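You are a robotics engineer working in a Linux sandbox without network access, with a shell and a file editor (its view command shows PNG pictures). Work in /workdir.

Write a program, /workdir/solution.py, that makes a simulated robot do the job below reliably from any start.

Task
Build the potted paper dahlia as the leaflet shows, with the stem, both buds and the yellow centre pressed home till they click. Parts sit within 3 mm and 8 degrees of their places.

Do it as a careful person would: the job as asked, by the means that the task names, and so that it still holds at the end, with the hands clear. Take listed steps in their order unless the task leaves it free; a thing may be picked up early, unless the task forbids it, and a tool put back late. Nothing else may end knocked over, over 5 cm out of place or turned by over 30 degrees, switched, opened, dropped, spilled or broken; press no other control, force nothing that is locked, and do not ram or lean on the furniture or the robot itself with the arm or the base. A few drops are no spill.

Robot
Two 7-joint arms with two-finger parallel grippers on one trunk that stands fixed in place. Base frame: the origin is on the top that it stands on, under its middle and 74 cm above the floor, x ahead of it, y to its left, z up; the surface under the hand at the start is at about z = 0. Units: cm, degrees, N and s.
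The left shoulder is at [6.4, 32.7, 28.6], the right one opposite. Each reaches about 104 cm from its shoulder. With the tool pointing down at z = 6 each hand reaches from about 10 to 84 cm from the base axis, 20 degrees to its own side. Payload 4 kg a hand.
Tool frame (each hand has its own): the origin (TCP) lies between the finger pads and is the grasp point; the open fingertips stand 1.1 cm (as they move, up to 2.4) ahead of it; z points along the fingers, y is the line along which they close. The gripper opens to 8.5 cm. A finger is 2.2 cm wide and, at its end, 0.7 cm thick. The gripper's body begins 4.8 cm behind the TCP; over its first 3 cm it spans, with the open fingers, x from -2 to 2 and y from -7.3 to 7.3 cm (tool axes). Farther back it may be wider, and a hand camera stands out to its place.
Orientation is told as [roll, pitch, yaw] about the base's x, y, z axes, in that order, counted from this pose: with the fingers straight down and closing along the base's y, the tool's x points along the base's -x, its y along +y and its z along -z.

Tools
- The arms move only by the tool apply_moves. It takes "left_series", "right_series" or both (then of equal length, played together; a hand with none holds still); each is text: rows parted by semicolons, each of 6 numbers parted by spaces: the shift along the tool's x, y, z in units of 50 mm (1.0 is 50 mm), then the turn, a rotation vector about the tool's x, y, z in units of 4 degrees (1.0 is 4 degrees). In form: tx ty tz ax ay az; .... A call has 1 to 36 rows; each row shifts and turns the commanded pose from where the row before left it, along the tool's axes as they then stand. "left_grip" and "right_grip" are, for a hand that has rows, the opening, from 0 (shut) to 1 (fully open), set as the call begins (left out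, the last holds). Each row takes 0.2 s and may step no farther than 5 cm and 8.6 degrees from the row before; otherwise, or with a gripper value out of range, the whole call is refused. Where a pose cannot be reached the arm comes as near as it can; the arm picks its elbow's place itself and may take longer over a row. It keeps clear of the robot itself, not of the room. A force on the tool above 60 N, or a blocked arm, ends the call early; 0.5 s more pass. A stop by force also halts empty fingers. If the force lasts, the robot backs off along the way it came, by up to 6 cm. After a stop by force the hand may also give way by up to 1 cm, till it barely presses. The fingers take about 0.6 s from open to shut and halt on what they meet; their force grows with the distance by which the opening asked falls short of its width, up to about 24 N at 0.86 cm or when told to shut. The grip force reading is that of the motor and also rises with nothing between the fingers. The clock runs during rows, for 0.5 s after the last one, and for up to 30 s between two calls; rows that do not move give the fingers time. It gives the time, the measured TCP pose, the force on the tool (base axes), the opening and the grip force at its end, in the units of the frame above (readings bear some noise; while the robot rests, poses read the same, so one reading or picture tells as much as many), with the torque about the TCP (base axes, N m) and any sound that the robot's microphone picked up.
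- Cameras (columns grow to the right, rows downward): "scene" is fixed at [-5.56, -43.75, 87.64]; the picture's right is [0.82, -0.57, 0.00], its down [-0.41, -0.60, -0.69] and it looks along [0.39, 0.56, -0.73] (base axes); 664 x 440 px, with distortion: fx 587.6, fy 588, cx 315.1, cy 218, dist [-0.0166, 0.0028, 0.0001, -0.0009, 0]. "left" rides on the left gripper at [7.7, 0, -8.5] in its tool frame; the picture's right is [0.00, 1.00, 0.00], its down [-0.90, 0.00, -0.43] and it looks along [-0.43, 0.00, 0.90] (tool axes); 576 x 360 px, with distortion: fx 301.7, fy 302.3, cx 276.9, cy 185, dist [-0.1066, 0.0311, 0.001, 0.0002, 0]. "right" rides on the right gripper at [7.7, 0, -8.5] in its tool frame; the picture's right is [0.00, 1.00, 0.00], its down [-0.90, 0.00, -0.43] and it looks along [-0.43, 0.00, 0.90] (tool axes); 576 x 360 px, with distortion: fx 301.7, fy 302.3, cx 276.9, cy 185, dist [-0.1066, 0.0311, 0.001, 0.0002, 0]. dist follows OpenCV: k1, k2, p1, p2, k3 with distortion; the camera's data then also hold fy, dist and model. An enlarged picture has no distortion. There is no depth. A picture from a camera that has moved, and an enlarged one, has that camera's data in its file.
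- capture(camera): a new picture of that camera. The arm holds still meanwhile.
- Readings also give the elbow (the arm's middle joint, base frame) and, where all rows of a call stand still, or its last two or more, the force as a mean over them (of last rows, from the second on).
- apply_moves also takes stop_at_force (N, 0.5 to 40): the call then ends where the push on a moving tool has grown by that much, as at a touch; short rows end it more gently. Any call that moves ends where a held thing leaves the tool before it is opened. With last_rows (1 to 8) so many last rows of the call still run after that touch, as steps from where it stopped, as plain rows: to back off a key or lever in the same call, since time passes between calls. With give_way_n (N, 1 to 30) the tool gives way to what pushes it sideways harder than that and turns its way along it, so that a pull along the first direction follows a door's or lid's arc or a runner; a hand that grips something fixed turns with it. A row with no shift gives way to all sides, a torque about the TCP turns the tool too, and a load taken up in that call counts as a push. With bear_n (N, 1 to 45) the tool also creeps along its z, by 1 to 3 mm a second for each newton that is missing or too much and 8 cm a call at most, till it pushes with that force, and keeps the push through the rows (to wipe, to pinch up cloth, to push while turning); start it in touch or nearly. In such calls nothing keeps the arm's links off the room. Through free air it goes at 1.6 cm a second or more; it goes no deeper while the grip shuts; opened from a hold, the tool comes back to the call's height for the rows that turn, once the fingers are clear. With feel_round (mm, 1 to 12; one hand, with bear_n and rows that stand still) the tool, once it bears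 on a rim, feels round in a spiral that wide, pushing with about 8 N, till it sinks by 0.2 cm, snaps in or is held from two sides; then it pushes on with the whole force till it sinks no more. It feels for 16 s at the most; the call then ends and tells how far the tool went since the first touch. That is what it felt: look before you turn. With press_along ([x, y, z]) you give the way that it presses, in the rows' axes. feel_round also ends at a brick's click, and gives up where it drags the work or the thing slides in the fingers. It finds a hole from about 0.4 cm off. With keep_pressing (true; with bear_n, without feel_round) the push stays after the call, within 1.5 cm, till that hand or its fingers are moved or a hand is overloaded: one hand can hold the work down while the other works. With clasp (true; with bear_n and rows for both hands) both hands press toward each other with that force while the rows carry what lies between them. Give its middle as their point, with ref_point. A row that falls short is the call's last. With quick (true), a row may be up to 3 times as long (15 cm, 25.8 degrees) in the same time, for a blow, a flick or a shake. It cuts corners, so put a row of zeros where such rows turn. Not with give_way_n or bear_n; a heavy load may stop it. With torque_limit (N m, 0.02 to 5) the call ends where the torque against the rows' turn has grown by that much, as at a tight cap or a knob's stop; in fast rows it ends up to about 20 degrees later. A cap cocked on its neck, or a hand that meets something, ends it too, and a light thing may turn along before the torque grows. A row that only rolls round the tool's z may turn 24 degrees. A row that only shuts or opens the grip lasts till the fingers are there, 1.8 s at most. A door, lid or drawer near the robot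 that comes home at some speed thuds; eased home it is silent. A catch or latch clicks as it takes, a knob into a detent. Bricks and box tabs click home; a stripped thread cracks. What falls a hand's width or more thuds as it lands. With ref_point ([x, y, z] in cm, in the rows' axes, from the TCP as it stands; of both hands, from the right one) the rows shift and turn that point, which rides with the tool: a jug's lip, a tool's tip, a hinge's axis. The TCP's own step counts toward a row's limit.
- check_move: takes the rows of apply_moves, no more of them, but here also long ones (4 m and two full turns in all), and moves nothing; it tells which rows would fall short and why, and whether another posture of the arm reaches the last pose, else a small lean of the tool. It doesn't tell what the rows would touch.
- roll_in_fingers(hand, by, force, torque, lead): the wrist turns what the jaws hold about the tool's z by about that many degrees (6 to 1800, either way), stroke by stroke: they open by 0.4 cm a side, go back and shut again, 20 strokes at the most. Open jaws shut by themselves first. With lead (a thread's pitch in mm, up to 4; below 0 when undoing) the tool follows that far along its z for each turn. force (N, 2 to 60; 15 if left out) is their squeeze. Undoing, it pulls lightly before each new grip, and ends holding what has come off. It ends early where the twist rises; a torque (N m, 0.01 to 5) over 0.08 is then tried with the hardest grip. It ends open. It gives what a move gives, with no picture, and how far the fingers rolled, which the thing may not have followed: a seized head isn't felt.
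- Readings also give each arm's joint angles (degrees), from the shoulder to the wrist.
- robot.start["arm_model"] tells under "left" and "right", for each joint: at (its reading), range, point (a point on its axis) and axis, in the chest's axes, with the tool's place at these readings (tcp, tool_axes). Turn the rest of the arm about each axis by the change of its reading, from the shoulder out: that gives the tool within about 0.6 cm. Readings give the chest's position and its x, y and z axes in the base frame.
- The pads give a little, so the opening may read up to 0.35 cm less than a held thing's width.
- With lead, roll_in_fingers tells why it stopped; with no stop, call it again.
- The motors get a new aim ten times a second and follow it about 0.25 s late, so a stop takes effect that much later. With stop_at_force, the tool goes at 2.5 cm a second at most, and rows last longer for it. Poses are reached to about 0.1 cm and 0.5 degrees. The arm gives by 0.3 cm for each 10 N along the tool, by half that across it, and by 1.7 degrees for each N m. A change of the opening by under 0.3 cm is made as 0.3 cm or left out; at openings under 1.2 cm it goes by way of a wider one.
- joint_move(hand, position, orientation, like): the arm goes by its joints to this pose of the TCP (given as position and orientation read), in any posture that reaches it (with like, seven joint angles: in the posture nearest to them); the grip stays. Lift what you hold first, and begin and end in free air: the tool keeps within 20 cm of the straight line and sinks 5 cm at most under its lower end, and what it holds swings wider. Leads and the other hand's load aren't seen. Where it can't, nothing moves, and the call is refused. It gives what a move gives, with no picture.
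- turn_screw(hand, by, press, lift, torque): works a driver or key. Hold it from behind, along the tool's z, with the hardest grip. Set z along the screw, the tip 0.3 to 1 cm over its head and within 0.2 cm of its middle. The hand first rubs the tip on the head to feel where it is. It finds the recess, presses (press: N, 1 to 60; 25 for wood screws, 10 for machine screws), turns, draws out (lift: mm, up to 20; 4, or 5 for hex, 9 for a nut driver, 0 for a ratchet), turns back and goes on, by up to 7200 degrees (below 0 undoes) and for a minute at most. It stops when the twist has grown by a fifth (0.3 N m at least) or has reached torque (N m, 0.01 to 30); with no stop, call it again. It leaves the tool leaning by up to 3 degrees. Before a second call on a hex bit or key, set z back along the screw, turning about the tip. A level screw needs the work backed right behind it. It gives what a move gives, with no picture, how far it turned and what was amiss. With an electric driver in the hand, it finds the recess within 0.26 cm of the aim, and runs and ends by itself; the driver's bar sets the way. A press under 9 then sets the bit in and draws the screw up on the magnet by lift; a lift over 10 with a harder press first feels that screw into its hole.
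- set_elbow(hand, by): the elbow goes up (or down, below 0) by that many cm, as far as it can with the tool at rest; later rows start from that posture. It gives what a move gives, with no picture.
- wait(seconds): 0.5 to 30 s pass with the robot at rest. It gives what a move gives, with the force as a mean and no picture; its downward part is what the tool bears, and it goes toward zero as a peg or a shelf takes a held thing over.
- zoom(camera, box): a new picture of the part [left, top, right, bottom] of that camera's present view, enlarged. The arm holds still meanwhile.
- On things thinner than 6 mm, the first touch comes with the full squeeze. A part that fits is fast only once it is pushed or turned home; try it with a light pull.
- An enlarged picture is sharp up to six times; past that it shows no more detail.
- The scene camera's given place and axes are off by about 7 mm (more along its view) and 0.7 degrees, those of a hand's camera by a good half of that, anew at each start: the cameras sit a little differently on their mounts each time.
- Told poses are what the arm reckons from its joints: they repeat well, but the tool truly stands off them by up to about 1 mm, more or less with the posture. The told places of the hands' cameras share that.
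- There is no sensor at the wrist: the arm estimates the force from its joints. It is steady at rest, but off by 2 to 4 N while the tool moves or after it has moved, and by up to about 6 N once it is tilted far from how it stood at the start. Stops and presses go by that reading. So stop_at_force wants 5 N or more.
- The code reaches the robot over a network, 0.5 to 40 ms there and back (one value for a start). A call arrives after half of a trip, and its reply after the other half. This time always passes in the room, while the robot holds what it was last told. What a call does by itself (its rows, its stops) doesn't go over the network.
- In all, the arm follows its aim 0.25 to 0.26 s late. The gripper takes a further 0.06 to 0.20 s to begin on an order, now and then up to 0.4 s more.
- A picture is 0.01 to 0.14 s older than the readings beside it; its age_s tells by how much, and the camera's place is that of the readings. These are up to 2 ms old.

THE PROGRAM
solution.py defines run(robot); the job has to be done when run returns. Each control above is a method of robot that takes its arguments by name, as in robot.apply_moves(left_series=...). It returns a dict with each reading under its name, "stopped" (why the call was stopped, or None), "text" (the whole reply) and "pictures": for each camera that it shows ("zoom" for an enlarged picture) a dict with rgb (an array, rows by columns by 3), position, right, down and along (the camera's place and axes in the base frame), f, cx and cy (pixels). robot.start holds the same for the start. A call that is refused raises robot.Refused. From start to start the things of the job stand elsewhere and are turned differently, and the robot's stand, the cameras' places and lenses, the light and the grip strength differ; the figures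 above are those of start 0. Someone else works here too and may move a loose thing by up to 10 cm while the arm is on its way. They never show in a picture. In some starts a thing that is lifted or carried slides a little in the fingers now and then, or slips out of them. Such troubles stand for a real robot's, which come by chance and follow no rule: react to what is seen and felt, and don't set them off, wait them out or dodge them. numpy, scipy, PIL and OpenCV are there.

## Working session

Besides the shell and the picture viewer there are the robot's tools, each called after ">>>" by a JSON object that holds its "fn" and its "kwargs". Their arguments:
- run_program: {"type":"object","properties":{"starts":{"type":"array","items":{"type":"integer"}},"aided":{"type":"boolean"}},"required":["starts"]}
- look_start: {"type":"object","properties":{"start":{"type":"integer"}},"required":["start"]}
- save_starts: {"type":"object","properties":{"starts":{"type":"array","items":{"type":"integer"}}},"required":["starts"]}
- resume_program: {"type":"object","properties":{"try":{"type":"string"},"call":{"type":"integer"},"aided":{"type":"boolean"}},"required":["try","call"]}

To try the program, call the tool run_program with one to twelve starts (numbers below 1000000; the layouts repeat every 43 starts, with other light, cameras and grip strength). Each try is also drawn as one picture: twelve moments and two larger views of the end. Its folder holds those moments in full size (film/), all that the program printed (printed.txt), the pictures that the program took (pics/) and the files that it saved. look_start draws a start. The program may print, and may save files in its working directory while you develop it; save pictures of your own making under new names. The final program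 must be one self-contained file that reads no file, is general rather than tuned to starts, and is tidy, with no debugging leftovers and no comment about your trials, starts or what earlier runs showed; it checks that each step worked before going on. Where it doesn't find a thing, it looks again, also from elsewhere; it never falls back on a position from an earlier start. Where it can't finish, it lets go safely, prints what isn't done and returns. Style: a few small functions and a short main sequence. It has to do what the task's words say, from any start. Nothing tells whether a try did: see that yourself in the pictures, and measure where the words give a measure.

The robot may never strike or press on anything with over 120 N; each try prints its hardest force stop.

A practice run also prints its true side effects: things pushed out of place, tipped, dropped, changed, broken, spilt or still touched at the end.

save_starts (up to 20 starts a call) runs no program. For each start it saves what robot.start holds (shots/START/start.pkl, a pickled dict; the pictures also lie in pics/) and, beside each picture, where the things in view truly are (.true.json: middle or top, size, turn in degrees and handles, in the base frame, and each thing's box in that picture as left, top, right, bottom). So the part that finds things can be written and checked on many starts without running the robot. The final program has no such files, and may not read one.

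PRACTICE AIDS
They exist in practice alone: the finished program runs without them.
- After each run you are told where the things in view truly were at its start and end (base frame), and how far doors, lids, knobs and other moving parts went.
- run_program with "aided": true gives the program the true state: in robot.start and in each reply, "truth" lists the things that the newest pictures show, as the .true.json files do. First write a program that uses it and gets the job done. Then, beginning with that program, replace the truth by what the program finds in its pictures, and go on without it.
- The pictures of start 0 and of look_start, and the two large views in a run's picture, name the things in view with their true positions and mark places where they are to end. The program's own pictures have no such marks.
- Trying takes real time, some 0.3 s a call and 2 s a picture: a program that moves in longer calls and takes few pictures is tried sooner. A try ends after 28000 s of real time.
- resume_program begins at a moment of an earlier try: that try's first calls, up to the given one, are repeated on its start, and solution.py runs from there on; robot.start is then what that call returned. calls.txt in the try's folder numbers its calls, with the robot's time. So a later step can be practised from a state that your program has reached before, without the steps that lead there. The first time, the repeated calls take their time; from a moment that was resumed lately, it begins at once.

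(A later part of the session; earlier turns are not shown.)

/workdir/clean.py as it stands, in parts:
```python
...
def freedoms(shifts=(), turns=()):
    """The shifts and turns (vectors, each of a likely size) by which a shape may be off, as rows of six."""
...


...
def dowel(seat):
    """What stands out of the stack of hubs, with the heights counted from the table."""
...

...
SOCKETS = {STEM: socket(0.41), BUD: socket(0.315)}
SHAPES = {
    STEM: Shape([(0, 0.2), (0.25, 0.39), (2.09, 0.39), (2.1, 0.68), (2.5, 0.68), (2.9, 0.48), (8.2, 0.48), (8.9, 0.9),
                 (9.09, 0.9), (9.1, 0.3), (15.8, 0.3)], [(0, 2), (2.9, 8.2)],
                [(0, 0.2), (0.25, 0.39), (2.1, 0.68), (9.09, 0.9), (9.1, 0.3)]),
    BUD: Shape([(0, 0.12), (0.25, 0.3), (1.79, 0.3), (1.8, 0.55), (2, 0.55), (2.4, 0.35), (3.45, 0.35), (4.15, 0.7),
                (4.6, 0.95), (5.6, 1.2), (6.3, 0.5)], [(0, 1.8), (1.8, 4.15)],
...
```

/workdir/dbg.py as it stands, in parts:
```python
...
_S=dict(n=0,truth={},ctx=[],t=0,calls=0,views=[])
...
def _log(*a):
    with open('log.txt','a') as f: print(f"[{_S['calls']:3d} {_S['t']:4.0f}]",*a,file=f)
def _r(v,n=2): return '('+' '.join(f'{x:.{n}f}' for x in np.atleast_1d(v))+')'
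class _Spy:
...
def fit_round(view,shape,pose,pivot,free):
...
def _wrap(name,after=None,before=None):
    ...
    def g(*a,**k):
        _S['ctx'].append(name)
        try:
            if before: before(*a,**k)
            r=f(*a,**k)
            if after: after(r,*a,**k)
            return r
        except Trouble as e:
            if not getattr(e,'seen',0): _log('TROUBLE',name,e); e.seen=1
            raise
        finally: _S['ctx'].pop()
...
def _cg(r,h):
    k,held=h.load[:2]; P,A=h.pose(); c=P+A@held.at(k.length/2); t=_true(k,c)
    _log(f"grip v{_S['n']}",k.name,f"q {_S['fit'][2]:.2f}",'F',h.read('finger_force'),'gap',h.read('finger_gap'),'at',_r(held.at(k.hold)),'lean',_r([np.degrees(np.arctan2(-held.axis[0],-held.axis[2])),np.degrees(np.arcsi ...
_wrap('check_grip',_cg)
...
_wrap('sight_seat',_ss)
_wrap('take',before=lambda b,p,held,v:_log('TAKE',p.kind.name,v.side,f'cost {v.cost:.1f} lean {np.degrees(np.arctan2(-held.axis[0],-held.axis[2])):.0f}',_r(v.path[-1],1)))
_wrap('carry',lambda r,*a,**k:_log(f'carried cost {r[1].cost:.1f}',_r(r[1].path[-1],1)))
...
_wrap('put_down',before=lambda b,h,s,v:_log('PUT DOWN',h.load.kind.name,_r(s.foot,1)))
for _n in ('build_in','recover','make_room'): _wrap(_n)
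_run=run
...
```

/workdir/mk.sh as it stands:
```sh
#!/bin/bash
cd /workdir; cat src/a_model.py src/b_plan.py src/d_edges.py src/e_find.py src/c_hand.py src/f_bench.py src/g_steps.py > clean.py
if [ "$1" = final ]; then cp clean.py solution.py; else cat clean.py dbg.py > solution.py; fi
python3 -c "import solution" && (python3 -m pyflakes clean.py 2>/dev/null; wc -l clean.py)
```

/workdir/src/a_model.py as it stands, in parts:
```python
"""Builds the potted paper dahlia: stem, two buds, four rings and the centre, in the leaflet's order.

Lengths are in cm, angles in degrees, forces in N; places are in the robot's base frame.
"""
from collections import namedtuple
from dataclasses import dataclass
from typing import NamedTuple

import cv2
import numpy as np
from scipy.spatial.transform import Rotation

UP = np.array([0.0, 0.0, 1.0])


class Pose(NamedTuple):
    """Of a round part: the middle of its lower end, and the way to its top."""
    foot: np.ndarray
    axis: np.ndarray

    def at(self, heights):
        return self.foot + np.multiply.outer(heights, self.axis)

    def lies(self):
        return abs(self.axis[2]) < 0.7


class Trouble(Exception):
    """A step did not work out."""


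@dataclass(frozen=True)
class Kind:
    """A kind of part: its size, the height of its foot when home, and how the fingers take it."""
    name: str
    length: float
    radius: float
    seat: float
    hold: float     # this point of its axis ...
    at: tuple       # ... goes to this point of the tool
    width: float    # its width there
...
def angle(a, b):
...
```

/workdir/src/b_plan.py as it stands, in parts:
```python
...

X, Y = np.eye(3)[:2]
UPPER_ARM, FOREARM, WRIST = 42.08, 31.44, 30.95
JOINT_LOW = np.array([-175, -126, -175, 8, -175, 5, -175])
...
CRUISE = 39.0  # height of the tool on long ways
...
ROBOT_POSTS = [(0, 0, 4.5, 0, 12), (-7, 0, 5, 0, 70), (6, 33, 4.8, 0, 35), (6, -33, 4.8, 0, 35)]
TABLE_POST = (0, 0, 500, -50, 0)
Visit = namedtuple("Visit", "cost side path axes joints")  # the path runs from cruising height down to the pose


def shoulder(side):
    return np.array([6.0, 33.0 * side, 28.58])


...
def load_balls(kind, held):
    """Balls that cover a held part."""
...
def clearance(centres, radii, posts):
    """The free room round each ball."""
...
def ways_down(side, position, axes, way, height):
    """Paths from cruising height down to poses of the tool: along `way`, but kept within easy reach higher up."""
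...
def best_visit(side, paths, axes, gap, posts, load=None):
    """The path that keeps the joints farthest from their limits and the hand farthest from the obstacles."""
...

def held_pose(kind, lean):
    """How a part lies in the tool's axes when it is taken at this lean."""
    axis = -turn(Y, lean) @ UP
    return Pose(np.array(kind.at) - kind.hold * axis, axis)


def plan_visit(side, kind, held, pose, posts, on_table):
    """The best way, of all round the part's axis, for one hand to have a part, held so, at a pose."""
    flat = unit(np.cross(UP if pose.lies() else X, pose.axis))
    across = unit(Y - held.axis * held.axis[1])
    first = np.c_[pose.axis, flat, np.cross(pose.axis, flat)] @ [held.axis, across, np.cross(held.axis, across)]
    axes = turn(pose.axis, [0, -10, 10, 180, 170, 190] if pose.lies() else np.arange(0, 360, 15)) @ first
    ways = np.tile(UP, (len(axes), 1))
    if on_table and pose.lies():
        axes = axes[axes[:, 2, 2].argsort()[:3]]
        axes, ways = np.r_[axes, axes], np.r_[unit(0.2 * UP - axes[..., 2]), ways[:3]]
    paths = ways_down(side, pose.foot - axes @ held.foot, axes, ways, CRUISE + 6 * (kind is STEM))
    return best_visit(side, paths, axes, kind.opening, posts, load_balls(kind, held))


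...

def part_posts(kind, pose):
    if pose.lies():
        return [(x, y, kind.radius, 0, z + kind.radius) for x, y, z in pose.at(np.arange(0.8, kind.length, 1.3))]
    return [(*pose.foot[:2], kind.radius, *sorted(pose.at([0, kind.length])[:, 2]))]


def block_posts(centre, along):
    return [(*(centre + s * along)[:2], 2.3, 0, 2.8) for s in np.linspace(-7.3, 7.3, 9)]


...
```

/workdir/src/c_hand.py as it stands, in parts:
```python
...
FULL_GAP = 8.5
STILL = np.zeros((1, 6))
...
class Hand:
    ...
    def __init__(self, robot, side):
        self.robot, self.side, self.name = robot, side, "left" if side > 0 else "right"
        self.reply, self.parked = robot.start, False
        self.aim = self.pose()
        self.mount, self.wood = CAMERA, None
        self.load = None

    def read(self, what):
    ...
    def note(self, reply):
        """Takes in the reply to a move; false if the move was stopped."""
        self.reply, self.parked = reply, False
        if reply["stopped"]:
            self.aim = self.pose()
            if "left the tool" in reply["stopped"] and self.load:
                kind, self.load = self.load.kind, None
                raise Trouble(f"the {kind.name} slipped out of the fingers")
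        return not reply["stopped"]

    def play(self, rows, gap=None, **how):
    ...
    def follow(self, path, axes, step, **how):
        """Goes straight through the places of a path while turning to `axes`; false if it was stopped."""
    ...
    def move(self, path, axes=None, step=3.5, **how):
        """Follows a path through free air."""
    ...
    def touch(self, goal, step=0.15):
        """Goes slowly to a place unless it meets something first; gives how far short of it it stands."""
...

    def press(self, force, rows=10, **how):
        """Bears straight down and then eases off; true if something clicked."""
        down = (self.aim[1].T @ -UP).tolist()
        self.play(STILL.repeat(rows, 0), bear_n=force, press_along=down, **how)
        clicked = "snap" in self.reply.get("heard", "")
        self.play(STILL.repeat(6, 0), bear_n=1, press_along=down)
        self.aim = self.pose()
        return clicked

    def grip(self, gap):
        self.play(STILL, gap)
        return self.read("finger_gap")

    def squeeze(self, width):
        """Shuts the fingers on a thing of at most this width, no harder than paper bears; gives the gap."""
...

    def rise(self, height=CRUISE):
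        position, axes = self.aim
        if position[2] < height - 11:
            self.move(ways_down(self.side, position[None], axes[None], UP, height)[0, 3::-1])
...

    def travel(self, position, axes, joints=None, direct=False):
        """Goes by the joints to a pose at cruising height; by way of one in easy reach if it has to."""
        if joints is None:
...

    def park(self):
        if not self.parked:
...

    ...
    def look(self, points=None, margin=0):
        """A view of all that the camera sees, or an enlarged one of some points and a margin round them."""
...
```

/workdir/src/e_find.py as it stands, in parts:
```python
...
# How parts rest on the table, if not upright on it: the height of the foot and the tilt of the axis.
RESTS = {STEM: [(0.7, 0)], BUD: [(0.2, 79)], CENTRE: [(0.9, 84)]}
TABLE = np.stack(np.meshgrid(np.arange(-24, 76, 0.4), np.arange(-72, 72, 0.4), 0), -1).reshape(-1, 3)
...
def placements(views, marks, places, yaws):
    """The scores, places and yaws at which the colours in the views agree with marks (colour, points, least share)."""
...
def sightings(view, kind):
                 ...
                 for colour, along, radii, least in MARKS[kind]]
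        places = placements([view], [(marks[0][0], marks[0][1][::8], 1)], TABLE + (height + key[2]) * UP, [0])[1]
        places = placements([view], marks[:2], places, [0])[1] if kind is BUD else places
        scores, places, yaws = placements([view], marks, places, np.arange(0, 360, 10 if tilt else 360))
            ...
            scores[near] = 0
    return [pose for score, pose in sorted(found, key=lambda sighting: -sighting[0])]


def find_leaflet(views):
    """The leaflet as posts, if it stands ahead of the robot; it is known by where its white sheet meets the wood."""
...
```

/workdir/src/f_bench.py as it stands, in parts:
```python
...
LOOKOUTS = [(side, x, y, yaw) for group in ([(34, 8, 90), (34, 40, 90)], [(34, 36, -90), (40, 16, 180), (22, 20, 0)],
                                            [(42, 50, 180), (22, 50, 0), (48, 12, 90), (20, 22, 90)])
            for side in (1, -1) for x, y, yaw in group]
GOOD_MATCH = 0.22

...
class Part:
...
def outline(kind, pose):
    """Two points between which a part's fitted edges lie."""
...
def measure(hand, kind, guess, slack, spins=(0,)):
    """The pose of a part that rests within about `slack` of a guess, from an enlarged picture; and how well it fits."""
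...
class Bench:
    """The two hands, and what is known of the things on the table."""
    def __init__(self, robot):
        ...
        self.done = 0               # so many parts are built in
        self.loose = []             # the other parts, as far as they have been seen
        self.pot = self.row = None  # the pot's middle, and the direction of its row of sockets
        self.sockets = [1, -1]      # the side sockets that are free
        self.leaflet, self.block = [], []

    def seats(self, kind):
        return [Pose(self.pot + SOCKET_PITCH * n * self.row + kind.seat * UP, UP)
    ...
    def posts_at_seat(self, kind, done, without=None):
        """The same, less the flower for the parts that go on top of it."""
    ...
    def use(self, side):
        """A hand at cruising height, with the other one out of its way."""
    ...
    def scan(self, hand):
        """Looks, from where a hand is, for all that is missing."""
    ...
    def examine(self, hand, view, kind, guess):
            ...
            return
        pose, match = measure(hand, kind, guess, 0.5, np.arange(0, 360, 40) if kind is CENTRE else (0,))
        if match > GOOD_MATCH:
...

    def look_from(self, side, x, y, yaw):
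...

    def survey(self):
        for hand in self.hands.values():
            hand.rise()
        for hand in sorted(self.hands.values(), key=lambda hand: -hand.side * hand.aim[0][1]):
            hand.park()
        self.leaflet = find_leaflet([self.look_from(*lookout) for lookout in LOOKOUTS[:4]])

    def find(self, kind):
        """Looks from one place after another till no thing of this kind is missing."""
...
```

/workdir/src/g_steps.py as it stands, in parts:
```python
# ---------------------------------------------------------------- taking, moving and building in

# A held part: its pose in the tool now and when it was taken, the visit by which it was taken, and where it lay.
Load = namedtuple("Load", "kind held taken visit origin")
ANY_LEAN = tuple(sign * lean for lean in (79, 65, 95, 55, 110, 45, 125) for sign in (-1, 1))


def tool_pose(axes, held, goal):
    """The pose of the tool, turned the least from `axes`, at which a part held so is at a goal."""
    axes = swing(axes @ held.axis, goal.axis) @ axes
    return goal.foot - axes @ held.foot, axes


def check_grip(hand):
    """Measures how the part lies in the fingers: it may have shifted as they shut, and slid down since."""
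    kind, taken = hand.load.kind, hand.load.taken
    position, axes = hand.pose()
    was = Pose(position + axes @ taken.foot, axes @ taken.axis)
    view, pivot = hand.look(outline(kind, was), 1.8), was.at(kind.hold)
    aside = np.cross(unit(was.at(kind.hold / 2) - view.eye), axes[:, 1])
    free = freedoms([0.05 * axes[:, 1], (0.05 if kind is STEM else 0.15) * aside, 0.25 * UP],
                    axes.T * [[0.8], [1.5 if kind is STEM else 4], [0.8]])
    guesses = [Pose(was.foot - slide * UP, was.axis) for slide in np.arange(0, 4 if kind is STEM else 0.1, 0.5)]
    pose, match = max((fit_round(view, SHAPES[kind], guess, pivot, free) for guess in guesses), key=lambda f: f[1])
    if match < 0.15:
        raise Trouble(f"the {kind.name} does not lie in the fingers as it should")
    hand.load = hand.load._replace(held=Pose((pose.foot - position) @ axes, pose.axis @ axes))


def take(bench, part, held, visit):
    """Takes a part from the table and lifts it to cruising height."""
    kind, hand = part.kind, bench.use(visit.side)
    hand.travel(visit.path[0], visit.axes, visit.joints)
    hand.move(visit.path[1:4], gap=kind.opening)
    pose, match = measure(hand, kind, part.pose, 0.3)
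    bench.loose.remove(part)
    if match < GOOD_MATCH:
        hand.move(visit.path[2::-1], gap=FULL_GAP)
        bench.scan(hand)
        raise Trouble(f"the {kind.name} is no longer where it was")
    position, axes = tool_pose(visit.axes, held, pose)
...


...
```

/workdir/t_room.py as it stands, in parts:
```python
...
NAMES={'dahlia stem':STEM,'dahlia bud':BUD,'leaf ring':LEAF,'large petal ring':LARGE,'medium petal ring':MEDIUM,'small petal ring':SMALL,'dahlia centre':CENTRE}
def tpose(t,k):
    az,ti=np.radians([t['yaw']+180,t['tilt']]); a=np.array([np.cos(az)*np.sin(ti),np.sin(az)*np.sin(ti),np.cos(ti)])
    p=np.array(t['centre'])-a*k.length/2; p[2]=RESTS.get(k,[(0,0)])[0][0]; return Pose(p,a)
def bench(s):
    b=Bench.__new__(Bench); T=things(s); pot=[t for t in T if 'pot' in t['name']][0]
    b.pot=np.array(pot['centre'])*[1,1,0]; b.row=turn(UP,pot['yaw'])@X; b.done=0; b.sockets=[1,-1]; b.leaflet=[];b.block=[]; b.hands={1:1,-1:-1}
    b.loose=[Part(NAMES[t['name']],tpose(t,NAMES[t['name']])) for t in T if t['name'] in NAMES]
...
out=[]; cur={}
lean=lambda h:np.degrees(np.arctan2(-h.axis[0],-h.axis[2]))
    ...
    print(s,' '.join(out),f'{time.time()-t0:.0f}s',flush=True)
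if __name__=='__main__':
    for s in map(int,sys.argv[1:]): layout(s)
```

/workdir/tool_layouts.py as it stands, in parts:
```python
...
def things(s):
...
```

View /workdir/pics/m1.png

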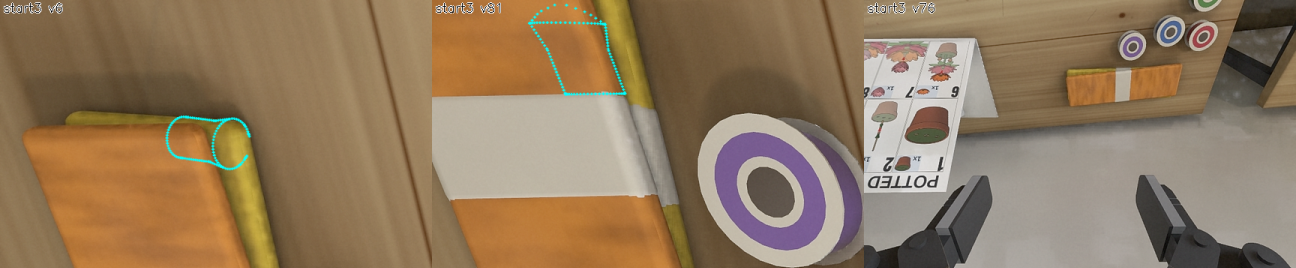

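```bash
cd /workdir; cp -r src src_027; python3 - <<'E'
import re
def sub(f,a,b,n=1):
    s=open(f).read(); assert s.count(a)>=1,(f,a); open(f,'w').write(s.replace(a,b) if n==0 else s.replace(a,b,n))
def between(f,a,b,new):
    s=open(f).read(); i=s.index(a); j=s.index(b,i) if b else len(s); open(f,'w').write(s[:i]+new+s[j:])
open('src/a_model.py','w').write('''"""Builds the potted paper dahlia: stem, two buds, four rings and the centre, in the leaflet's order.

Lengths are in cm, angles in degrees, forces in N; places are in the robot's base frame.
"""
from collections import Counter, namedtuple
from dataclasses import dataclass
from typing import NamedTuple

import cv2
import numpy as np
from scipy.spatial.transform import Rotation

X, Y, UP = np.eye(3)


def unit(v):
    return v / np.linalg.norm(v, axis=-1, keepdims=True)


def turn(axis, degrees):
    """Rotation matrices about one axis."""
    angles = np.radians(np.asarray(degrees, float))
    return Rotation.from_rotvec(angles.reshape(-1, 1) * axis).as_matrix().reshape(angles.shape + (3, 3))


def swing(a, b):
    """The shortest rotation that takes direction a to direction b."""
    normal = np.cross(a, b)
    size = np.linalg.norm(normal)
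    return turn(normal / max(size, 1e-9), np.degrees(np.arctan2(size, a @ b)))


def frame(first, hint):
    """Axes of which the first is given and the second is as near to the hint as can be."""
    third = unit(np.cross(first, hint))
    return np.c_[first, np.cross(third, first), third]


# ---------------------------------------------------------------- the parts

class Trouble(Exception):
    """A step did not work out."""


class Pose(NamedTuple):
    """Of a round part: the middle of its lower end, and the way to its top."""
    foot: np.ndarray
    axis: np.ndarray

    def at(self, heights):
        return self.foot + np.multiply.outer(heights, self.axis)

    def lies(self):
        return abs(self.axis[2]) < 0.6


@dataclass(eq=False)
class Grip:
    """A way for the fingers to hold a part."""
    hold: float         # this point of its axis ...
    at: tuple           # ... goes to this point of the tool
    width: float
    opening: float
    axes: np.ndarray    # the directions that its axis may have in the tool, the best first
    frail: bool = False


@dataclass(eq=False)
class Kind:
    """A kind of part: its size, the height of its foot when home, and the grips to build it in or just to move it."""
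    name: str
    length: float
    radius: float
    seat: float
    grips: tuple = ()
    spare_grips: tuple = ()


def leaning(*degrees):
    return turn(Y, degrees) @ -UP


SLIGHT = 0, 6, -6, 12, -12, 18, -18, 24, -24
ACROSS = leaning(-79, 79, -65, 65, -95, 95, -55, 55, -110, 110, -45, 45, -125, 125)
LENGTHWISE = np.array([(0, 0.9945, -0.105), (0, -0.9945, -0.105)])
POT = Kind("pot", 7.5, 5.65, 0)
STEM = Kind("stem", 15.8, 0.9, 5.4, (Grip(12.3, (0, 0, 0), 0.6, 4.0, leaning(0, 8, -8, 16, -16)),
                                     Grip(12.3, (0, 0, 1.8), 0.6, 2.6, leaning(-72, -80, -64, 72, 64))),
            (Grip(6.0, (0, 0, 1.75), 1.0, 3.0, ACROSS),))
BUD = Kind("bud", 6.3, 1.25, 5.7, (Grip(5.25, (0, 0, 1.55), 2.45, 3.6, leaning(-68, -76, -60, 60, 68, 50), True),),
           (Grip(5.25, (0, 0, 1.55), 2.45, 3.6, ACROSS, True), Grip(2.9, (0, 0, 1.85), 1.0, 2.2, ACROSS[:6]),
            Grip(3.15, (0, 0, 1.2), 6.3, 7.4, LENGTHWISE, True)))
LEAF = Kind("leaf ring", 1.3, 8.2, 14.5, (Grip(1.3, (0, 0, 1.65), 1.8, 2.4, leaning(*SLIGHT)),))
LARGE = Kind("large ring", 2.7, 7.4, 15.8, (Grip(1.4, (0, 0, 1.75), 1.8, 2.4, leaning(*SLIGHT)),))
MEDIUM = Kind("medium ring", 3.2, 5.3, 17.2, (Grip(1.4, (0, 0, 1.95), 1.8, 2.3, leaning(*SLIGHT)),))
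SMALL = Kind("small ring", 3.2, 2.6, 18.6, (Grip(1.4, (0, 0, 1.9), 4.8, 6.2, leaning(*SLIGHT, 32, -32, 40, -40), True),))
CENTRE = Kind("centre", 2.8, 1.1, 20.0, (Grip(2.2, (-0.5, 0, 1.75), 2.2, 3.4, leaning(-70, -78, -62)),),
              (Grip(1.8, (0, 0, 1.75), 2.2, 3.4, ACROSS), Grip(1.4, (0, 0, 1.6), 2.8, 4.0, LENGTHWISE)))
ORDER = STEM, BUD, BUD, LEAF, LARGE, MEDIUM, SMALL, CENTRE
RINGS = LEAF, LARGE, MEDIUM, SMALL
SOCKET_PITCH = 3.0
DOWEL_TOP = STEM.seat + STEM.length


''')
f='src/b_plan.py'
sub(f,'X, Y = np.eye(3)[:2]\n','')
sub(f,'''# the path runs from cruising height down to the pose
''','''# the path runs from cruising height down to the pose
Grasp = namedtuple("Grasp", "cost grip held visit")        # held is the part's pose in the tool's axes
''')
between(f,'def held_pose','def part_posts','''def plan_visit(side, kind, grip, held, pose, posts, on_table):
    """The best way, of all round the part's axis, for one hand to have a part, held so, at a pose."""
    if pose.lies():
        axes = turn(pose.axis, [0, -10, 10] * 2) @ frame(pose.axis, -UP) @ frame(held.axis, UP + X / 99).T
        ways = np.r_[unit(0.2 * UP - axes[:3, :, 2]), [UP] * 3]
    else:
        axes = turn(pose.axis, np.arange(0, 360, 15)) @ frame(pose.axis, X) @ frame(held.axis, Y).T
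        ways = np.tile(pose.axis, (len(axes), 1))
    paths = ways_down(side, pose.foot - axes @ held.foot, axes, ways, CRUISE + 6 * (kind is STEM))
    return best_visit(side, paths, axes, grip.opening, posts, load_balls(kind, held))


def plan_grasps(kind, grips, pose, posts):
    """Every way to take a part with one of these grips."""
    for side in (1, -1):
        for grip in grips:
            for rank, axis in enumerate(grip.axes, grips.index(grip) * 2):
                held = Pose(grip.at - grip.hold * axis, axis)
                visit = plan_visit(side, kind, grip, held, pose, posts)
                if np.isfinite(visit.cost):
                    yield Grasp(visit.cost + rank, grip, held, visit)


def plan_transfer(kind, grasps, goals, posts):
    """The best of these grasps for bringing the part to one of the goals with the same hand, at the whole cost."""
    best = Grasp(np.inf, None, None, None)
    for grasp in sorted(grasps, key=by_cost):
        if grasp.cost < best.cost:
            visits = [plan_visit(grasp.visit.side, kind, grasp.grip, grasp.held, goal, posts) for goal in goals]
            best = min(best, grasp._replace(cost=grasp.cost + min(visits, key=by_cost).cost), key=by_cost)
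    return best


''')
sub(f,'pose, posts, on_table):','pose, posts):')
sub(f,'''def shoulder(side):''','''def by_cost(plan):
    return plan.cost


def shoulder(side):''')
f='src/c_hand.py'
sub(f,'''        self.load = None
''','''        self.load, self.clicked = None, False
''')
sub(f,'''        self.reply, self.parked = reply, False
        if reply["stopped"]:''','''        self.reply, self.parked = reply, False
        self.clicked |= "snap" in reply.get("heard", "")
        if reply["stopped"]:''')
between(f,'    def press(','    def grip(','''    def press(self, force, rows=10, **how):
        """Bears straight down and then eases off."""
        down = (self.aim[1].T @ -UP).tolist()
        self.play(STILL.repeat(rows, 0), bear_n=force, press_along=down, **how)
        self.play(STILL.repeat(6, 0), bear_n=1, press_along=down)
        self.aim = self.pose()

''')
between(f,'    def rise(','    def travel(','''    def rise(self):
        """Goes up to cruising height, or nearly."""
        position, axes = self.aim
        if position[2] < CRUISE - 11:
            self.follow(ways_down(self.side, position[None], axes[None], UP, CRUISE)[0, 3::-1], axes, 3.5)
        elif position[2] < CRUISE - 1:
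            self.follow(np.r_[position[:2], CRUISE], axes, 3.5)
        if np.linalg.norm(self.read("position") - self.aim[0]) > 0.6:
            self.aim = self.pose()
        if self.aim[0][2] < CRUISE - 8:
            raise Trouble(f"the {self.name} arm can't rise")

''')
sub(f,'''    def park(self):''','''    def approach(self, visit, gap=None):
        """Goes to 10 cm from the end of a visit."""
        self.rise()
        self.travel(visit.path[0], visit.axes, visit.joints)
        self.move(visit.path[1:4], gap=gap)

    def park(self):''')
f='src/e_find.py'
sub(f,'RESTS = {STEM: [(0.7, 0)], BUD: [(0.2, 79)], CENTRE: [(0.9, 84)]}','RESTS = {STEM: [(0.7, 0), (0.6, 88)], BUD: [(0.2, 79)], CENTRE: [(0.9, 84), (0, 0)]}')
sub(f,'''        places = placements([view], [(marks[0][0], marks[0][1][::8], 1)], TABLE + (height + key[2]) * UP, [0])[1]
''','''        core = marks[0][1][::8] * (0 if kind is STEM and tilt else 1)
        places = placements([view], [(marks[0][0], core, 1)], TABLE + (height + key[2]) * UP, [0])[1]
''')
sub(f,'''    return [pose for score, pose in sorted(found, key=lambda sighting: -sighting[0])]''','''    return [pose for score, pose in sorted(found, key=lambda sighting: -sighting[0])]''')
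f='src/f_bench.py'
sub(f,'GOOD_MATCH = 0.22','GOOD_MATCH = 0.28')
sub(f,'''        self.leaflet, self.block = [], []
''','''        self.leaflet, self.block = [], []
        self.tried = Counter()      # how often each hand has tried each grasp for the part in turn
''')
sub(f,'''np.arange(0, 360, 40) if kind is CENTRE else (0,))''','''SPINS.get(kind, [0]) if guess.lies() else [0])''')
sub(f,'GOOD_MATCH = 0.28\n','GOOD_MATCH = 0.28\nSPINS = {CENTRE: range(0, 360, 40), STEM: (0, 180)}  # their colours don\'t tell which way these lie\n')
sub(f,'''        self.leaflet = find_leaflet([self.look_from(*lookout) for lookout in LOOKOUTS[:4]])
''','''        self.loose = []
        views = [self.look_from(*lookout) for lookout in LOOKOUTS[:4]]
        self.leaflet = find_leaflet(views) or self.leaflet
''')
sub(f,'''    def survey(self):
''','''    def survey(self):
        """Takes stock of the whole table."""
''')
open('src/g_steps.py','w').write('''# ---------------------------------------------------------------- taking, moving and building in

# A held part: the grasp, its pose in the tool when it was taken and when it was last seen, and where it lay.
Load = namedtuple("Load", "kind grasp taken held origin")


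def tool_pose(axes, held, goal):
    """The pose of the tool, turned the least from `axes`, at which a part held so is at a goal."""
    axes = swing(axes @ held.axis, goal.axis) @ axes
    return goal.foot - axes @ held.foot, axes


def check_grip(hand):
    """Measures how the part lies in the fingers: it may have shifted as they shut, and slid down since."""
    kind, grip, (position, axes) = hand.load.kind, hand.load.grasp.grip, hand.pose()
    taken, seen = (Pose(position + axes @ held.foot, axes @ held.axis) for held in (hand.load.taken, hand.load.held))
    view, pivot = hand.look(outline(kind, taken), 1.8), taken.at(grip.hold)
    aside = np.cross(unit(taken.at(grip.hold / 2) - view.eye), axes[:, 1])
    free = freedoms([0.05 * axes[:, 1], (0.05 if kind is STEM else 0.15) * aside, 0.25 * UP],
                    axes.T * [[2 if grip.frail else 0.8], [1.5 if kind is STEM else 4], [0.8]])
    slides = np.arange(0, 4, 0.5) if kind is STEM else [0, 0]
    guesses = [seen] + [Pose(taken.foot - slide * UP, taken.axis) for slide in slides]
    pose, match = max((fit_round(view, SHAPES[kind], guess, pivot, free) for guess in guesses), key=lambda f: f[1])
    if match < 0.15:
        raise Trouble(f"the {kind.name} does not lie in the fingers as it should")
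    hand.load = hand.load._replace(held=Pose((pose.foot - position) @ axes, pose.axis @ axes))


def take(bench, part, grasp):
    """Takes a part from the table and lifts it to cruising height; gives the hand."""
    kind, (_, grip, held, visit) = part.kind, grasp
    bench.tried[visit.side, held.axis.tobytes()] += 1
    bench.loose.remove(part)
    hand = bench.use(visit.side)
    hand.approach(visit, grip.opening)
    pose, match = measure(hand, kind, part.pose, 0.3)
    if match < GOOD_MATCH:
        raise Trouble(f"the {kind.name} is no longer where it was")
    position, axes = tool_pose(visit.axes, held, pose)
    way = unit(visit.path[4] - visit.path[5])
    hand.move(position + 4 * way, axes)
    if hand.touch(position + 0.8 * way, step=0.5) > 0.3 or hand.touch(position - 0.12 * way * (kind in RINGS)) > 0.5:
        raise Trouble(f"something is in the way of the fingers at the {kind.name}")
    if hand.reply["stopped"]:
        hand.move(hand.aim[0] + 0.05 * way)
    gap = hand.squeeze(grip.width) if grip.frail else hand.grip(0)
    if abs(gap - grip.width + 0.1) > 0.45:
        raise Trouble(f"the fingers missed the {kind.name}")
    held = Pose((pose.foot - hand.pose()[0]) @ axes, held.axis)
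    hand.load = Load(kind, grasp, held, held, pose)
    hand.move(position + 4 * way, step=1.5)
    hand.move(visit.path[3::-1])
    return hand


def carry(hand, goals, posts):
    """Brings the held part to 10 cm from the goal that is easiest to reach; gives that goal and the visit."""
    load = hand.load
    visits = [plan_visit(hand.side, load.kind, load.grasp.grip, load.held, goal, posts) for goal in goals]
    goal, visit = min(zip(goals, visits), key=lambda plan: plan[1].cost)
    if not np.isfinite(visit.cost):
        raise Trouble(f"the {load.kind.name} can't be brought to its place as it is held")
    hand.approach(visit)
    return goal, visit


def let_go(hand):
    grip, hand.load = hand.load.grasp.grip, None
    hand.grip(grip.opening)


def put_down(bench, hand, spot, visit):
    """From 10 cm above a spot, sets the held part down on the table."""
    position, axes = tool_pose(hand.aim[1], hand.load.held, spot)
    way = unit(visit.path[4] - visit.path[5])
    hand.move(position + 4 * way, axes)
    if hand.touch(position + 0.8 * way, step=0.5) < 0.3:
        hand.touch(position - 0.1 * way)
    let_go(hand)
    hand.move(hand.aim[0] + 4 * way, step=1.5)
    hand.move(visit.path[3::-1], gap=FULL_GAP)
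    bench.scan(hand)


def fresh_grasps(bench, part, grips, done):
    """The ways to take a part once so many others are in; those that have been tried in vain cost more."""
    grasps = plan_grasps(part.kind, grips, part.pose, bench.posts(done, part))
    return [g._replace(cost=g.cost + 4 * bench.tried[g.visit.side, g.held.axis.tobytes()]) for g in grasps]


def plan_part(bench, part, done):
    """The best grasp for building in a part once so many others are in."""
    kind, grasps = part.kind, fresh_grasps(bench, part, part.kind.grips, done)
    return plan_transfer(kind, grasps, bench.seats(kind), bench.posts_at_seat(kind, done, part))


def free_spots(bench, part):
    """Poses on open table from which a part could be built in, the roomiest first."""
    kind, done = part.kind, max(ORDER.index(part.kind), bench.done)
    posts = [(x, y, radius, 0, 30) for x, y, radius, _, _ in bench.posts(done, part) + bench.posts(bench.done, part)]
    places = np.stack(np.meshgrid(np.arange(22, 50, 3.0), np.arange(-39, 40, 3.0), 0), -1).reshape(-1, 3)
    room = np.minimum(clearance(places + UP, max(kind.radius, kind.length / 2), posts + ROBOT_POSTS), 7)
    room -= np.linalg.norm(places - (35, bench.pot[1] / 2, 0), axis=1) / 15
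    middle = part.pose.at(kind.length / 2) * (1, 1, 0)
    for place in places[np.argsort(-room)[:12:2]]:
        for spin in turn(UP, [0, 60, -60, 120, -120, 180] if part.pose.lies() else [0]):
            spot = Pose(place + spin @ (part.pose.foot - middle), spin @ part.pose.axis)
            if plan_part(bench, Part(kind, spot), done).cost < 15:
                yield spot


def make_room(bench):
    """Moves each part that could not be built in from where it lies, when its turn comes, onto open table."""
    for part in list(bench.loose):
        kind, posts = part.kind, bench.posts(bench.done, part)
        if kind is STEM and not part.pose.lies():
            continue
        if plan_part(bench, part, max(ORDER.index(kind), bench.done)).cost > 25:
            grasps = fresh_grasps(bench, part, kind.spare_grips or kind.grips, bench.done)
            for spot in free_spots(bench, part) if grasps else ():
                grasp = plan_transfer(kind, grasps, [spot], posts)
                if np.isfinite(grasp.cost):
                    hand = take(bench, part, grasp)
                    put_down(bench, hand, *carry(hand, [spot], posts))
                    break


def sight_seat(hand, seat, mouth):
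    """Measures where the socket or the dowel's tip is, from just above it; gives the seat below it."""
    kind = hand.load.kind
    tip, (hover, axes) = np.r_[seat.foot[:2], mouth], hand.aim
    if kind in RINGS:
        views = []
        for side in (1, -1):
            hand.move(tip - axes @ (6.5, 10.5 * side, 8.5))
            views.append(hand.look([tip, seat.foot], 1.8))
        hand.move(hover)
    else:
        views = [hand.look(tip, 2)]
    shape, free = SOCKETS.get(kind) or dowel(kind.seat), freedoms([0.35 * X, 0.35 * Y])
    poses, matches = zip(*(fit_round(view, shape, Pose(tip * (1, 1, 0), UP), tip, free) for view in views))
    return Pose(np.mean([pose.foot for pose in poses], 0) + kind.seat * UP, UP), min(matches)


def enter(bench, hand, seat):
    """Gets the held part into its socket, or onto the dowel, and as far down as it goes freely; the stem goes home."""
    kind = hand.load.kind
    mouth = POT.length if kind in (STEM, BUD) else DOWEL_TOP
    depth = mouth - kind.seat
    hand.clicked = False
    for _ in range(3):
        position, axes = tool_pose(hand.aim[1], hand.load.held, seat)
        hand.move(hand.aim[0], axes)
        clear = hand.touch(position + (depth + 3) * UP, step=0.5) < 0.5
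        expected, (seat, match) = seat, sight_seat(hand, seat, mouth) if clear else (seat, 0)
        if match < 0.15:
            bench.pot = None
            raise Trouble("the pot is no longer where it was")
        bench.pot = bench.pot + seat.foot - expected.foot
        check_grip(hand)
        position, axes = tool_pose(hand.aim[1], hand.load.held, seat)
        hand.move(position + (depth + 0.6) * UP, axes, step=1.5)
        hand.touch(position + (depth - 1 if kind in (BUD, CENTRE) else 0) * UP)
        if hand.read("position")[2] > position[2] + depth - 0.5:
            hand.press(8, rows=3, feel_round=5)
        if hand.read("position")[2] < position[2] + depth - 0.5:
            if kind is STEM:
                hand.press(30)
            if hand.clicked or kind is not STEM:
                return seat
        hand.move(hand.aim[0] + 2 * UP, step=1.5)
    raise Trouble(f"the {kind.name} does not go in")


def press_home(hand, kind, seat):
    """Presses on a part that stands in its place, with the side of the shut fingers, till it clicks."""
    axes = hand.aim[1]
    position = seat.at(kind.length) - axes @ (-1.1 * np.sign(axes[2, 0]), 0, 1.5)
    hand.move(position + 2.5 * UP, step=1.5)
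    hand.grip(0)
    hand.touch(position - 0.6 * UP)
    for force in (18, 24, 30) if hand.reply["stopped"] else ():
        hand.press(force)
        if hand.clicked:
            return
    raise Trouble(f"the {kind.name} does not click home")


def build_in(bench, kind):
    """Fetches the next part and sets it in its place."""
    for wanted in (POT, kind):
        bench.find(wanted)
    make_room(bench)
    bench.find(kind)
    plans = [(part, plan_part(bench, part, bench.done)) for part in bench.loose if part.kind is kind]
    part, grasp = min(plans, key=lambda plan: plan[1].cost)
    if not np.isfinite(grasp.cost):
        raise Trouble(f"no hand can bring the {kind.name} to its place")
    hand = take(bench, part, grasp)
    check_grip(hand)
    seat, visit = carry(hand, bench.seats(kind), bench.posts_at_seat(kind, bench.done))
    socket = round((seat.foot - bench.pot) @ bench.row / SOCKET_PITCH)
    seat = enter(bench, hand, seat)
    let_go(hand)
    if kind in (BUD, CENTRE):
        press_home(hand, kind, seat)
    bench.done += 1
    bench.sockets.discard(socket)
    bench.tried.clear()
    hand.move(hand.aim[0] + (2 if kind in (BUD, CENTRE) else 8) * UP, step=1.5)
    hand.move(visit.path[3::-1])


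def clear_hands(bench):
    """Puts back what a hand still holds, and lifts both hands clear."""
    for hand in bench.hands.values():
        if hand.load:
            hand.approach(hand.load.grasp.visit)
            put_down(bench, hand, hand.load.origin, hand.load.grasp.visit)
        elif hand.aim[0][2] < CRUISE - 11:
            hand.grip(np.clip(hand.read("finger_gap") + 0.7, 2.4, FULL_GAP))
        hand.rise()


def run(robot):
    bench = Bench(robot)
    for _ in range(6):
        try:
            clear_hands(bench)
            if bench.done < len(ORDER):
                bench.survey()
            while bench.done < len(ORDER):
                build_in(bench, ORDER[bench.done])
            break
        except Trouble as trouble:
            print(trouble)
    try:
        clear_hands(bench)
        for hand in bench.hands.values():
            hand.park()
    except Trouble as trouble:
        print(trouble)
    if bench.done < len(ORDER):
        print("not built in:", ", ".join(kind.name for kind in ORDER[bench.done:]))
''')
f='src/f_bench.py'
sub(f,'self.sockets = [1, -1] ','self.sockets = {1, -1} ')
sub(f,'''        for hand in self.hands.values():
            hand.rise()
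        for hand in sorted''','''        for hand in sorted''')
f='dbg.py'
sub(f,"def _r(v","def angle(a,b): return np.degrees(np.arccos(np.clip(a@b,-1,1)))\ndef _r(v")
sub(f,"k,held=h.load[:2]; P,A","k,held=h.load.kind,h.load.held; P,A")
sub(f,"_r(held.at(k.hold))","_r(held.at(h.load.grasp.grip.hold))")
sub(f,"before=lambda b,p,held,v:_log('TAKE',p.kind.name,v.side,f'cost {v.cost:.1f} lean {np.degrees(np.arctan2(-held.axis[0],-held.axis[2])):.0f}',_r(v.path[-1],1)))","before=lambda b,p,g:_log('TAKE',p.kind.name,g.visit.side,f'cost {g.cost:.1f} width {g.grip.width} lean {np.degrees(np.arctan2(-g.held.axis[0],-g.held.axis[2])):.0f}',_r(g.visit.path[-1],1)))")
sub(f,"'recover'","'clear_hands'")
sub(f,"            if not getattr(e,'seen',0): _log('TROUBLE',name,e); e.seen=1","            if not getattr(e,'seen',0): _log('TROUBLE',name,e); e.seen=1\n            if name=='build_in': _pk.dump(dict(done=a[0].done,loose=[(p.kind.name,*p.pose) for p in a[0].loose],pot=a[0].pot,row=a[0].row,sockets=a[0].sockets,leaflet=a[0].leaflet,block=a[0].block),open(f\"bench{_S['calls']}.pkl\",'wb'))")
f='t_room.py'
between(f,'def take(b','if __name__','''def take(b,p,g): b.loose.remove(p); cur['k']=p.kind; out.append(f'[move {p.kind.name[:3]} w{g.grip.width} {lean(g.held):.0f}/{g.cost:.0f}]')
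c.take=take; c.carry=lambda h,g,p:(g[0],None); c.put_down=lambda b,h,s,v:b.loose.append(Part(cur['k'],s))
def layout(s):
    b=bench(s); out.clear(); t0=time.time()
    for k in ORDER:
        make_room(b)
        P=[(plan_part(b,p,b.done),p) for p in b.loose if p.kind is k]
        if not P: out.append('absent'); b.done+=1; continue
        g,p=min(P,key=lambda p:p[0].cost); b.loose.remove(p)
        if np.isfinite(g.cost):
            v=g.visit; out.append(f"{k.name[:3]}:{'RL'[v.side>0]}{lean(g.held):.0f}/{g.cost:.0f}")
            if k is BUD: q=min(b.seats(k),key=lambda q:plan_visit(v.side,k,g.grip,g.held,q,b.posts_at_seat(k,b.done)).cost); b.sockets.remove(round((q.foot-b.pot)@b.row/3))
        else: out.append(k.name+':NONE')
        b.done+=1
    print(s,' '.join(out),f'{time.time()-t0:.0f}s',flush=True)
''')
sub(f,"b.sockets=[1,-1];","b.sockets={1,-1}; b.tried=Counter();")
sub(f,"def tpose(t,k):\n","def tpose(t,k):\n    if k is BUD and t['tilt']>=80: t=dict(t,yaw=FIX.get(tuple(t['centre'][:2]),t['yaw']))\n")
sub(f,"def tpose","FIX={}\ndef tpose")
E
./mk.sh; python3 - <<'E'
from tool_layouts import things
for s in (4,12,23,36,37,22):
    print(s,[(t['name'][-5:],t['centre'],t['yaw'],t['tilt']) for t in things(s) if t['name'] in('dahlia bud','drilled block')])
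E
```

```text
1057 clean.py
4 [('a bud', [37.9, -3.5, 0.8], -11.0, 80), ('a bud', [35.5, -32.7, 0.8], 40.0, 79), ('block', [39.6, -15.5, 1.4], -86.0, 0)]
12 [('a bud', [41.5, 17.6, 0.8], 139.0, 79), ('a bud', [37.4, -5.4, 0.8], 40.0, 80), ('block', [43.0, -6.1, 1.4], -58.0, 0)]
23 [('a bud', [43.1, 4.1, 0.8], 14.0, 79), ('a bud', [46.7, -25.4, 0.8], 87.0, 80), ('block', [44.5, -14.1, 1.4], -68.0, 0)]
36 [('a bud', [46.7, -20.1, 0.8], -29.0, 80), ('a bud', [46.6, -32.7, 0.8], 169.0, 79), ('block', [42.5, -20.0, 1.4], -90.0, 0)]
37 [('a bud', [27.8, 30.2, 0.8], 49.0, 79), ('a bud', [37.6, -15.8, 0.8], -43.0, 80), ('block', [33.5, -13.0, 1.4], -86.0, 0)]
22 [('a bud', [42.3, -27.4, 0.8], -78.0, 80), ('a bud', [51.5, -5.7, 0.8], 37.0, 80), ('block', [46.8, -16.1, 1.4], -85.0, 0)]
```

```bash
cd /workdir; sed -i 's/^FIX={}/FIX={(37.9,-3.5):44,(46.7,-20.1):90,(37.6,-15.8):82}/' t_room.py; (python3 t_room.py $(seq 0 2 42) > o1.txt 2>&1 &); python3 t_room.py $(seq 1 2 41) > o2.txt 2>&1; sleep 15; cat o1.txt o2.txt | sort -n | sed 's/ste://;s/bud://g;s/lea://;s/lar://;s/med://;s/sma://;s/-0\//\//g' | cut -c1-150
```

```text
0 L8/1 R-76/1 L-68/1 L18/7 L/0 L/0 R/1 cen:L-78/11 9s
1 R/1 L-68/0 L-76/11 L/0 L6/1 R/0 R/0 cen:R-78/5 9s
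2 R8/1 R60/4 L-68/4 R12/3 L6/2 R/0 R/0 absent 9s
3 [move sma w4.8 6/2] R/1 L-68/0 R-76/15 R/0 R6/2 R/0 L/0 cen:R-70/1 9s
4 [move bud w6.3 /6] [move cen w2.2 -79/1] R8/1 L-68/3 L-76/6 R/0 L/0 R/0 R/0 cen:L-70/2 8s
5 L/1 R-68/3 L68/21 R6/1 L/0 R24/12 L18/11 cen:L-70/3 3s
6 [move cen w2.8 /2] R8/1 L-68/1 R-68/3 R/0 L/0 L/0 L/0 cen:R-70/0 9s
7 L8/1 R-68/2 L-76/12 L12/6 L/0 R/0 R/0 cen:L-70/1 9s
8 L8/1 R-68/1 R-68/2 L/0 L/0 R/0 R/1 cen:R-70/1 9s
9 R8/1 R-68/2 L-76/13 L6/6 L6/4 R/0 R/0 cen:R-70/0 10s
10 R8/1 R-76/2 R68/7 R12/5 L6/4 R/0 L6/3 cen:R-70/1 9s
11 [move cen w2.8 /4] R8/1 R-68/1 L-68/3 R/1 L/0 L/0 R6/6 cen:R-70/0 9s
12 R8/1 R-68/0 L-68/3 L6/2 L6/2 L/1 R/1 absent 8s
13 L8/1 R-68/1 L-76/2 L6/1 L/0 R/1 R/0 cen:L-62/9 8s
14 [move cen w2.2 -79/1] R8/1 L-68/2 R-68/5 L6/2 L/1 R/0 L/0 cen:L-78/10 8s
15 R8/1 R-68/1 R-68/8 R/0 R6/3 R/0 R12/4 cen:R-70/2 9s
16 L8/1 R-68/1 L-68/2 R6/1 L/0 L/0 R/0 cen:R-70/1 8s
17 R8/1 R-68/1 L60/13 R12/3 L/0 L/0 R/0 cen:L-70/1 9s
18 R8/1 R-68/2 L-76/2 L/0 L/0 R/0 R/0 cen:R-78/10 8s
19 L8/1 L-68/1 L-76/3 R/0 L/0 L/0 R24/7 cen:R-78/3 8s
20 [move bud w1.0 79/5] R8/1 L-68/1 L-68/1 R/0 L/0 R/0 R/0 cen:L-78/3 9s
21 [move bud w6.3 /9] R8/1 R-68/0 L-76/5 L24/10 L/0 R6/1 R6/3 cen:R-70/1 8s
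22 [move cen w2.2 79/3] L8/1 L-68/2 R-68/5 L6/1 L/0 R/0 R/0 cen:R-78/7 8s
23 [move cen w2.2 -79/3] R8/1 R-68/0 R60/10 L6/2 L6/1 R/0 R/0 cen:L-78/3 8s
24 R8/1 R-68/1 R-68/1 L/0 L/0 R/0 R6/3 cen:R-70/0 7s
25 R8/1 R-76/2 R50/10 L/1 L/0 L/0 absent absent 5s
26 [move cen w2.2 79/4] R8/1 R-68/1 L-76/3 L18/7 L/0 R/0 R/4 cen:L-78/2 8s
27 R/1 R-68/1 L60/21 R6/1 L/0 L/0 R/0 cen:L-70/1 7s
28 R8/1 L-76/2 R-76/9 R6/1 L/0 R/0 R/0 cen:R-78/5 8s
29 [move cen w2.2 79/2] L8/1 R-68/1 R60/9 L6/1 L/0 R/1 R/0 cen:R-78/9 8s
30 L8/1 L-76/2 R68/15 L12/5 L/0 L/0 R/0 cen:R-70/5 8s
31 L8/1 R-76/9 R-76/10 L6/1 L/0 R/1 R/0 cen:R-70/2 8s
32 L8/1 R-68/0 [move bud w2.45 -79/0] R60/8 L/0 L/0 R6/2 R6/2 cen:R-70/0 9s
33 R8/1 R-76/1 R-76/6 L6/5 R6/1 R/0 R/0 cen:R-78/2 8s
34 R8/1 L-68/1 L-76/4 L6/4 L/0 L/0 R/0 cen:R-78/4 8s
35 R8/1 R-68/1 L-68/2 L6/2 L/0 L/0 R/0 cen:L-70/1 8s
36 R8/1 [move bud w6.3 /6] L-76/2 R-76/2 L6/1 L/0 L/0 R/0 cen:R-78/11 8s
37 L8/1 R-68/1 NONE L/1 L/0 R/0 R/0 cen:L-78/2 8s
38 [move cen w2.2 -79/0] L8/1 R-68/1 L-68/2 R6/1 L/0 R6/2 R/0 cen:L-78/1 8s
39 R8/1 R-68/0 L-76/6 L6/1 L/1 L6/1 R6/2 cen:R-70/4 8s
40 R8/1 R-68/1 R-68/5 L12/5 L/1 R6/8 R6/3 cen:R-70/2 8s
41 [move cen w2.8 /4] R8/1 R-76/3 L-76/12 L6/3 L/0 R/0 R/0 cen:R-78/2 8s
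```

```bash
cd /workdir; cat > ed.py <<'E'
def sub(f,a,b,n=1):
    f='src/'+f if not f.startswith(('dbg','t_')) else f
    s=open(f).read(); assert s.count(a)>=1,(f,a); open(f,'w').write(s.replace(a,b) if n==0 else s.replace(a,b,n))
def between(f,a,b,new):
    f='src/'+f if not f.startswith(('dbg','t_')) else f
    s=open(f).read(); i=s.index(a); j=s.index(b,i) if b else len(s); open(f,'w').write(s[:i]+new+s[j:])
E
python3 - <<'E'
from ed import *
sub('a_model.py','Grip(3.15, (0, 0, 1.2), 6.3','Grip(3.15, (0.6, 0, 1.2), 6.3')
sub('a_model.py','Grip(1.4, (0, 0, 1.6), 2.8','Grip(1.4, (0.3, 0, 1.6), 2.8')
sub('b_plan.py','''enumerate(grip.axes, grips.index(grip) * 2)''','''enumerate(grip.axes, 4 * grips.index(grip))''')
sub('b_plan.py','visit.cost + rank,','visit.cost + 1.5 * rank,')
sub('b_plan.py','''    return [(*(centre + s * along)[:2], 2.3, 0, 2.8) for s in np.linspace(-7.3, 7.3, 9)]''','''    return [(*(centre + s * along + t * np.cross(UP, along))[:2], 1.1, 0, 2.8)
            for s in np.linspace(-8.2, 8.2, 14) for t in (-1.15, 1.15)]''')
E
./mk.sh; python3 t_room.py 37 36 4 20 21 6 5 27
```

```text
1058 clean.py
37 ste:R-0/1 [move bud w6.3 -0/15] bud:R-68/1 bud:L-76/9 lea:L-0/1 lar:L-0/0 med:R-0/0 sma:R-0/0 cen:L-70/2 10s
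36 ste:R-0/1 [move bud w6.3 -0/14] bud:L-68/2 [move bud w2.45 -79/0] bud:L-76/3 lea:L-0/1 lar:L-0/0 med:L-0/0 sma:R-0/0 cen:R-78/12 10s
4 [move bud w1.0 -79/11] [move cen w2.2 -79/1] ste:L-0/1 bud:L-68/3 bud:L-76/6 lea:R-0/0 lar:L-0/0 med:R-0/0 sma:R-0/0 cen:L-70/2 10s
20 [move bud w1.0 79/10] ste:R-0/1 bud:L-68/1 bud:L-68/1 lea:R-0/0 lar:L-0/0 med:R-0/0 sma:R-0/0 cen:L-78/3 10s
21 [move bud w2.45 -79/13] ste:L-0/1 bud:R-68/0 bud:L-76/5 lea:L24/14 lar:L-0/0 med:R6/2 sma:R6/3 cen:R-70/1 10s
6 [move cen w2.8 -0/7] ste:R8/2 bud:L-68/1 bud:R-68/3 lea:R-0/0 lar:L-0/0 med:L-0/0 sma:L-0/0 cen:R-70/0 10s
5 ste:L-0/1 bud:R-68/3 bud:L68/23 lea:R6/2 lar:L-0/0 med:R24/15 sma:L18/14 cen:L-70/3 3s
27 ste:R-0/1 bud:R-68/1 bud:L60/22 lea:R6/2 lar:L-0/0 med:L-0/0 sma:R-0/0 cen:L-70/1 11s
```

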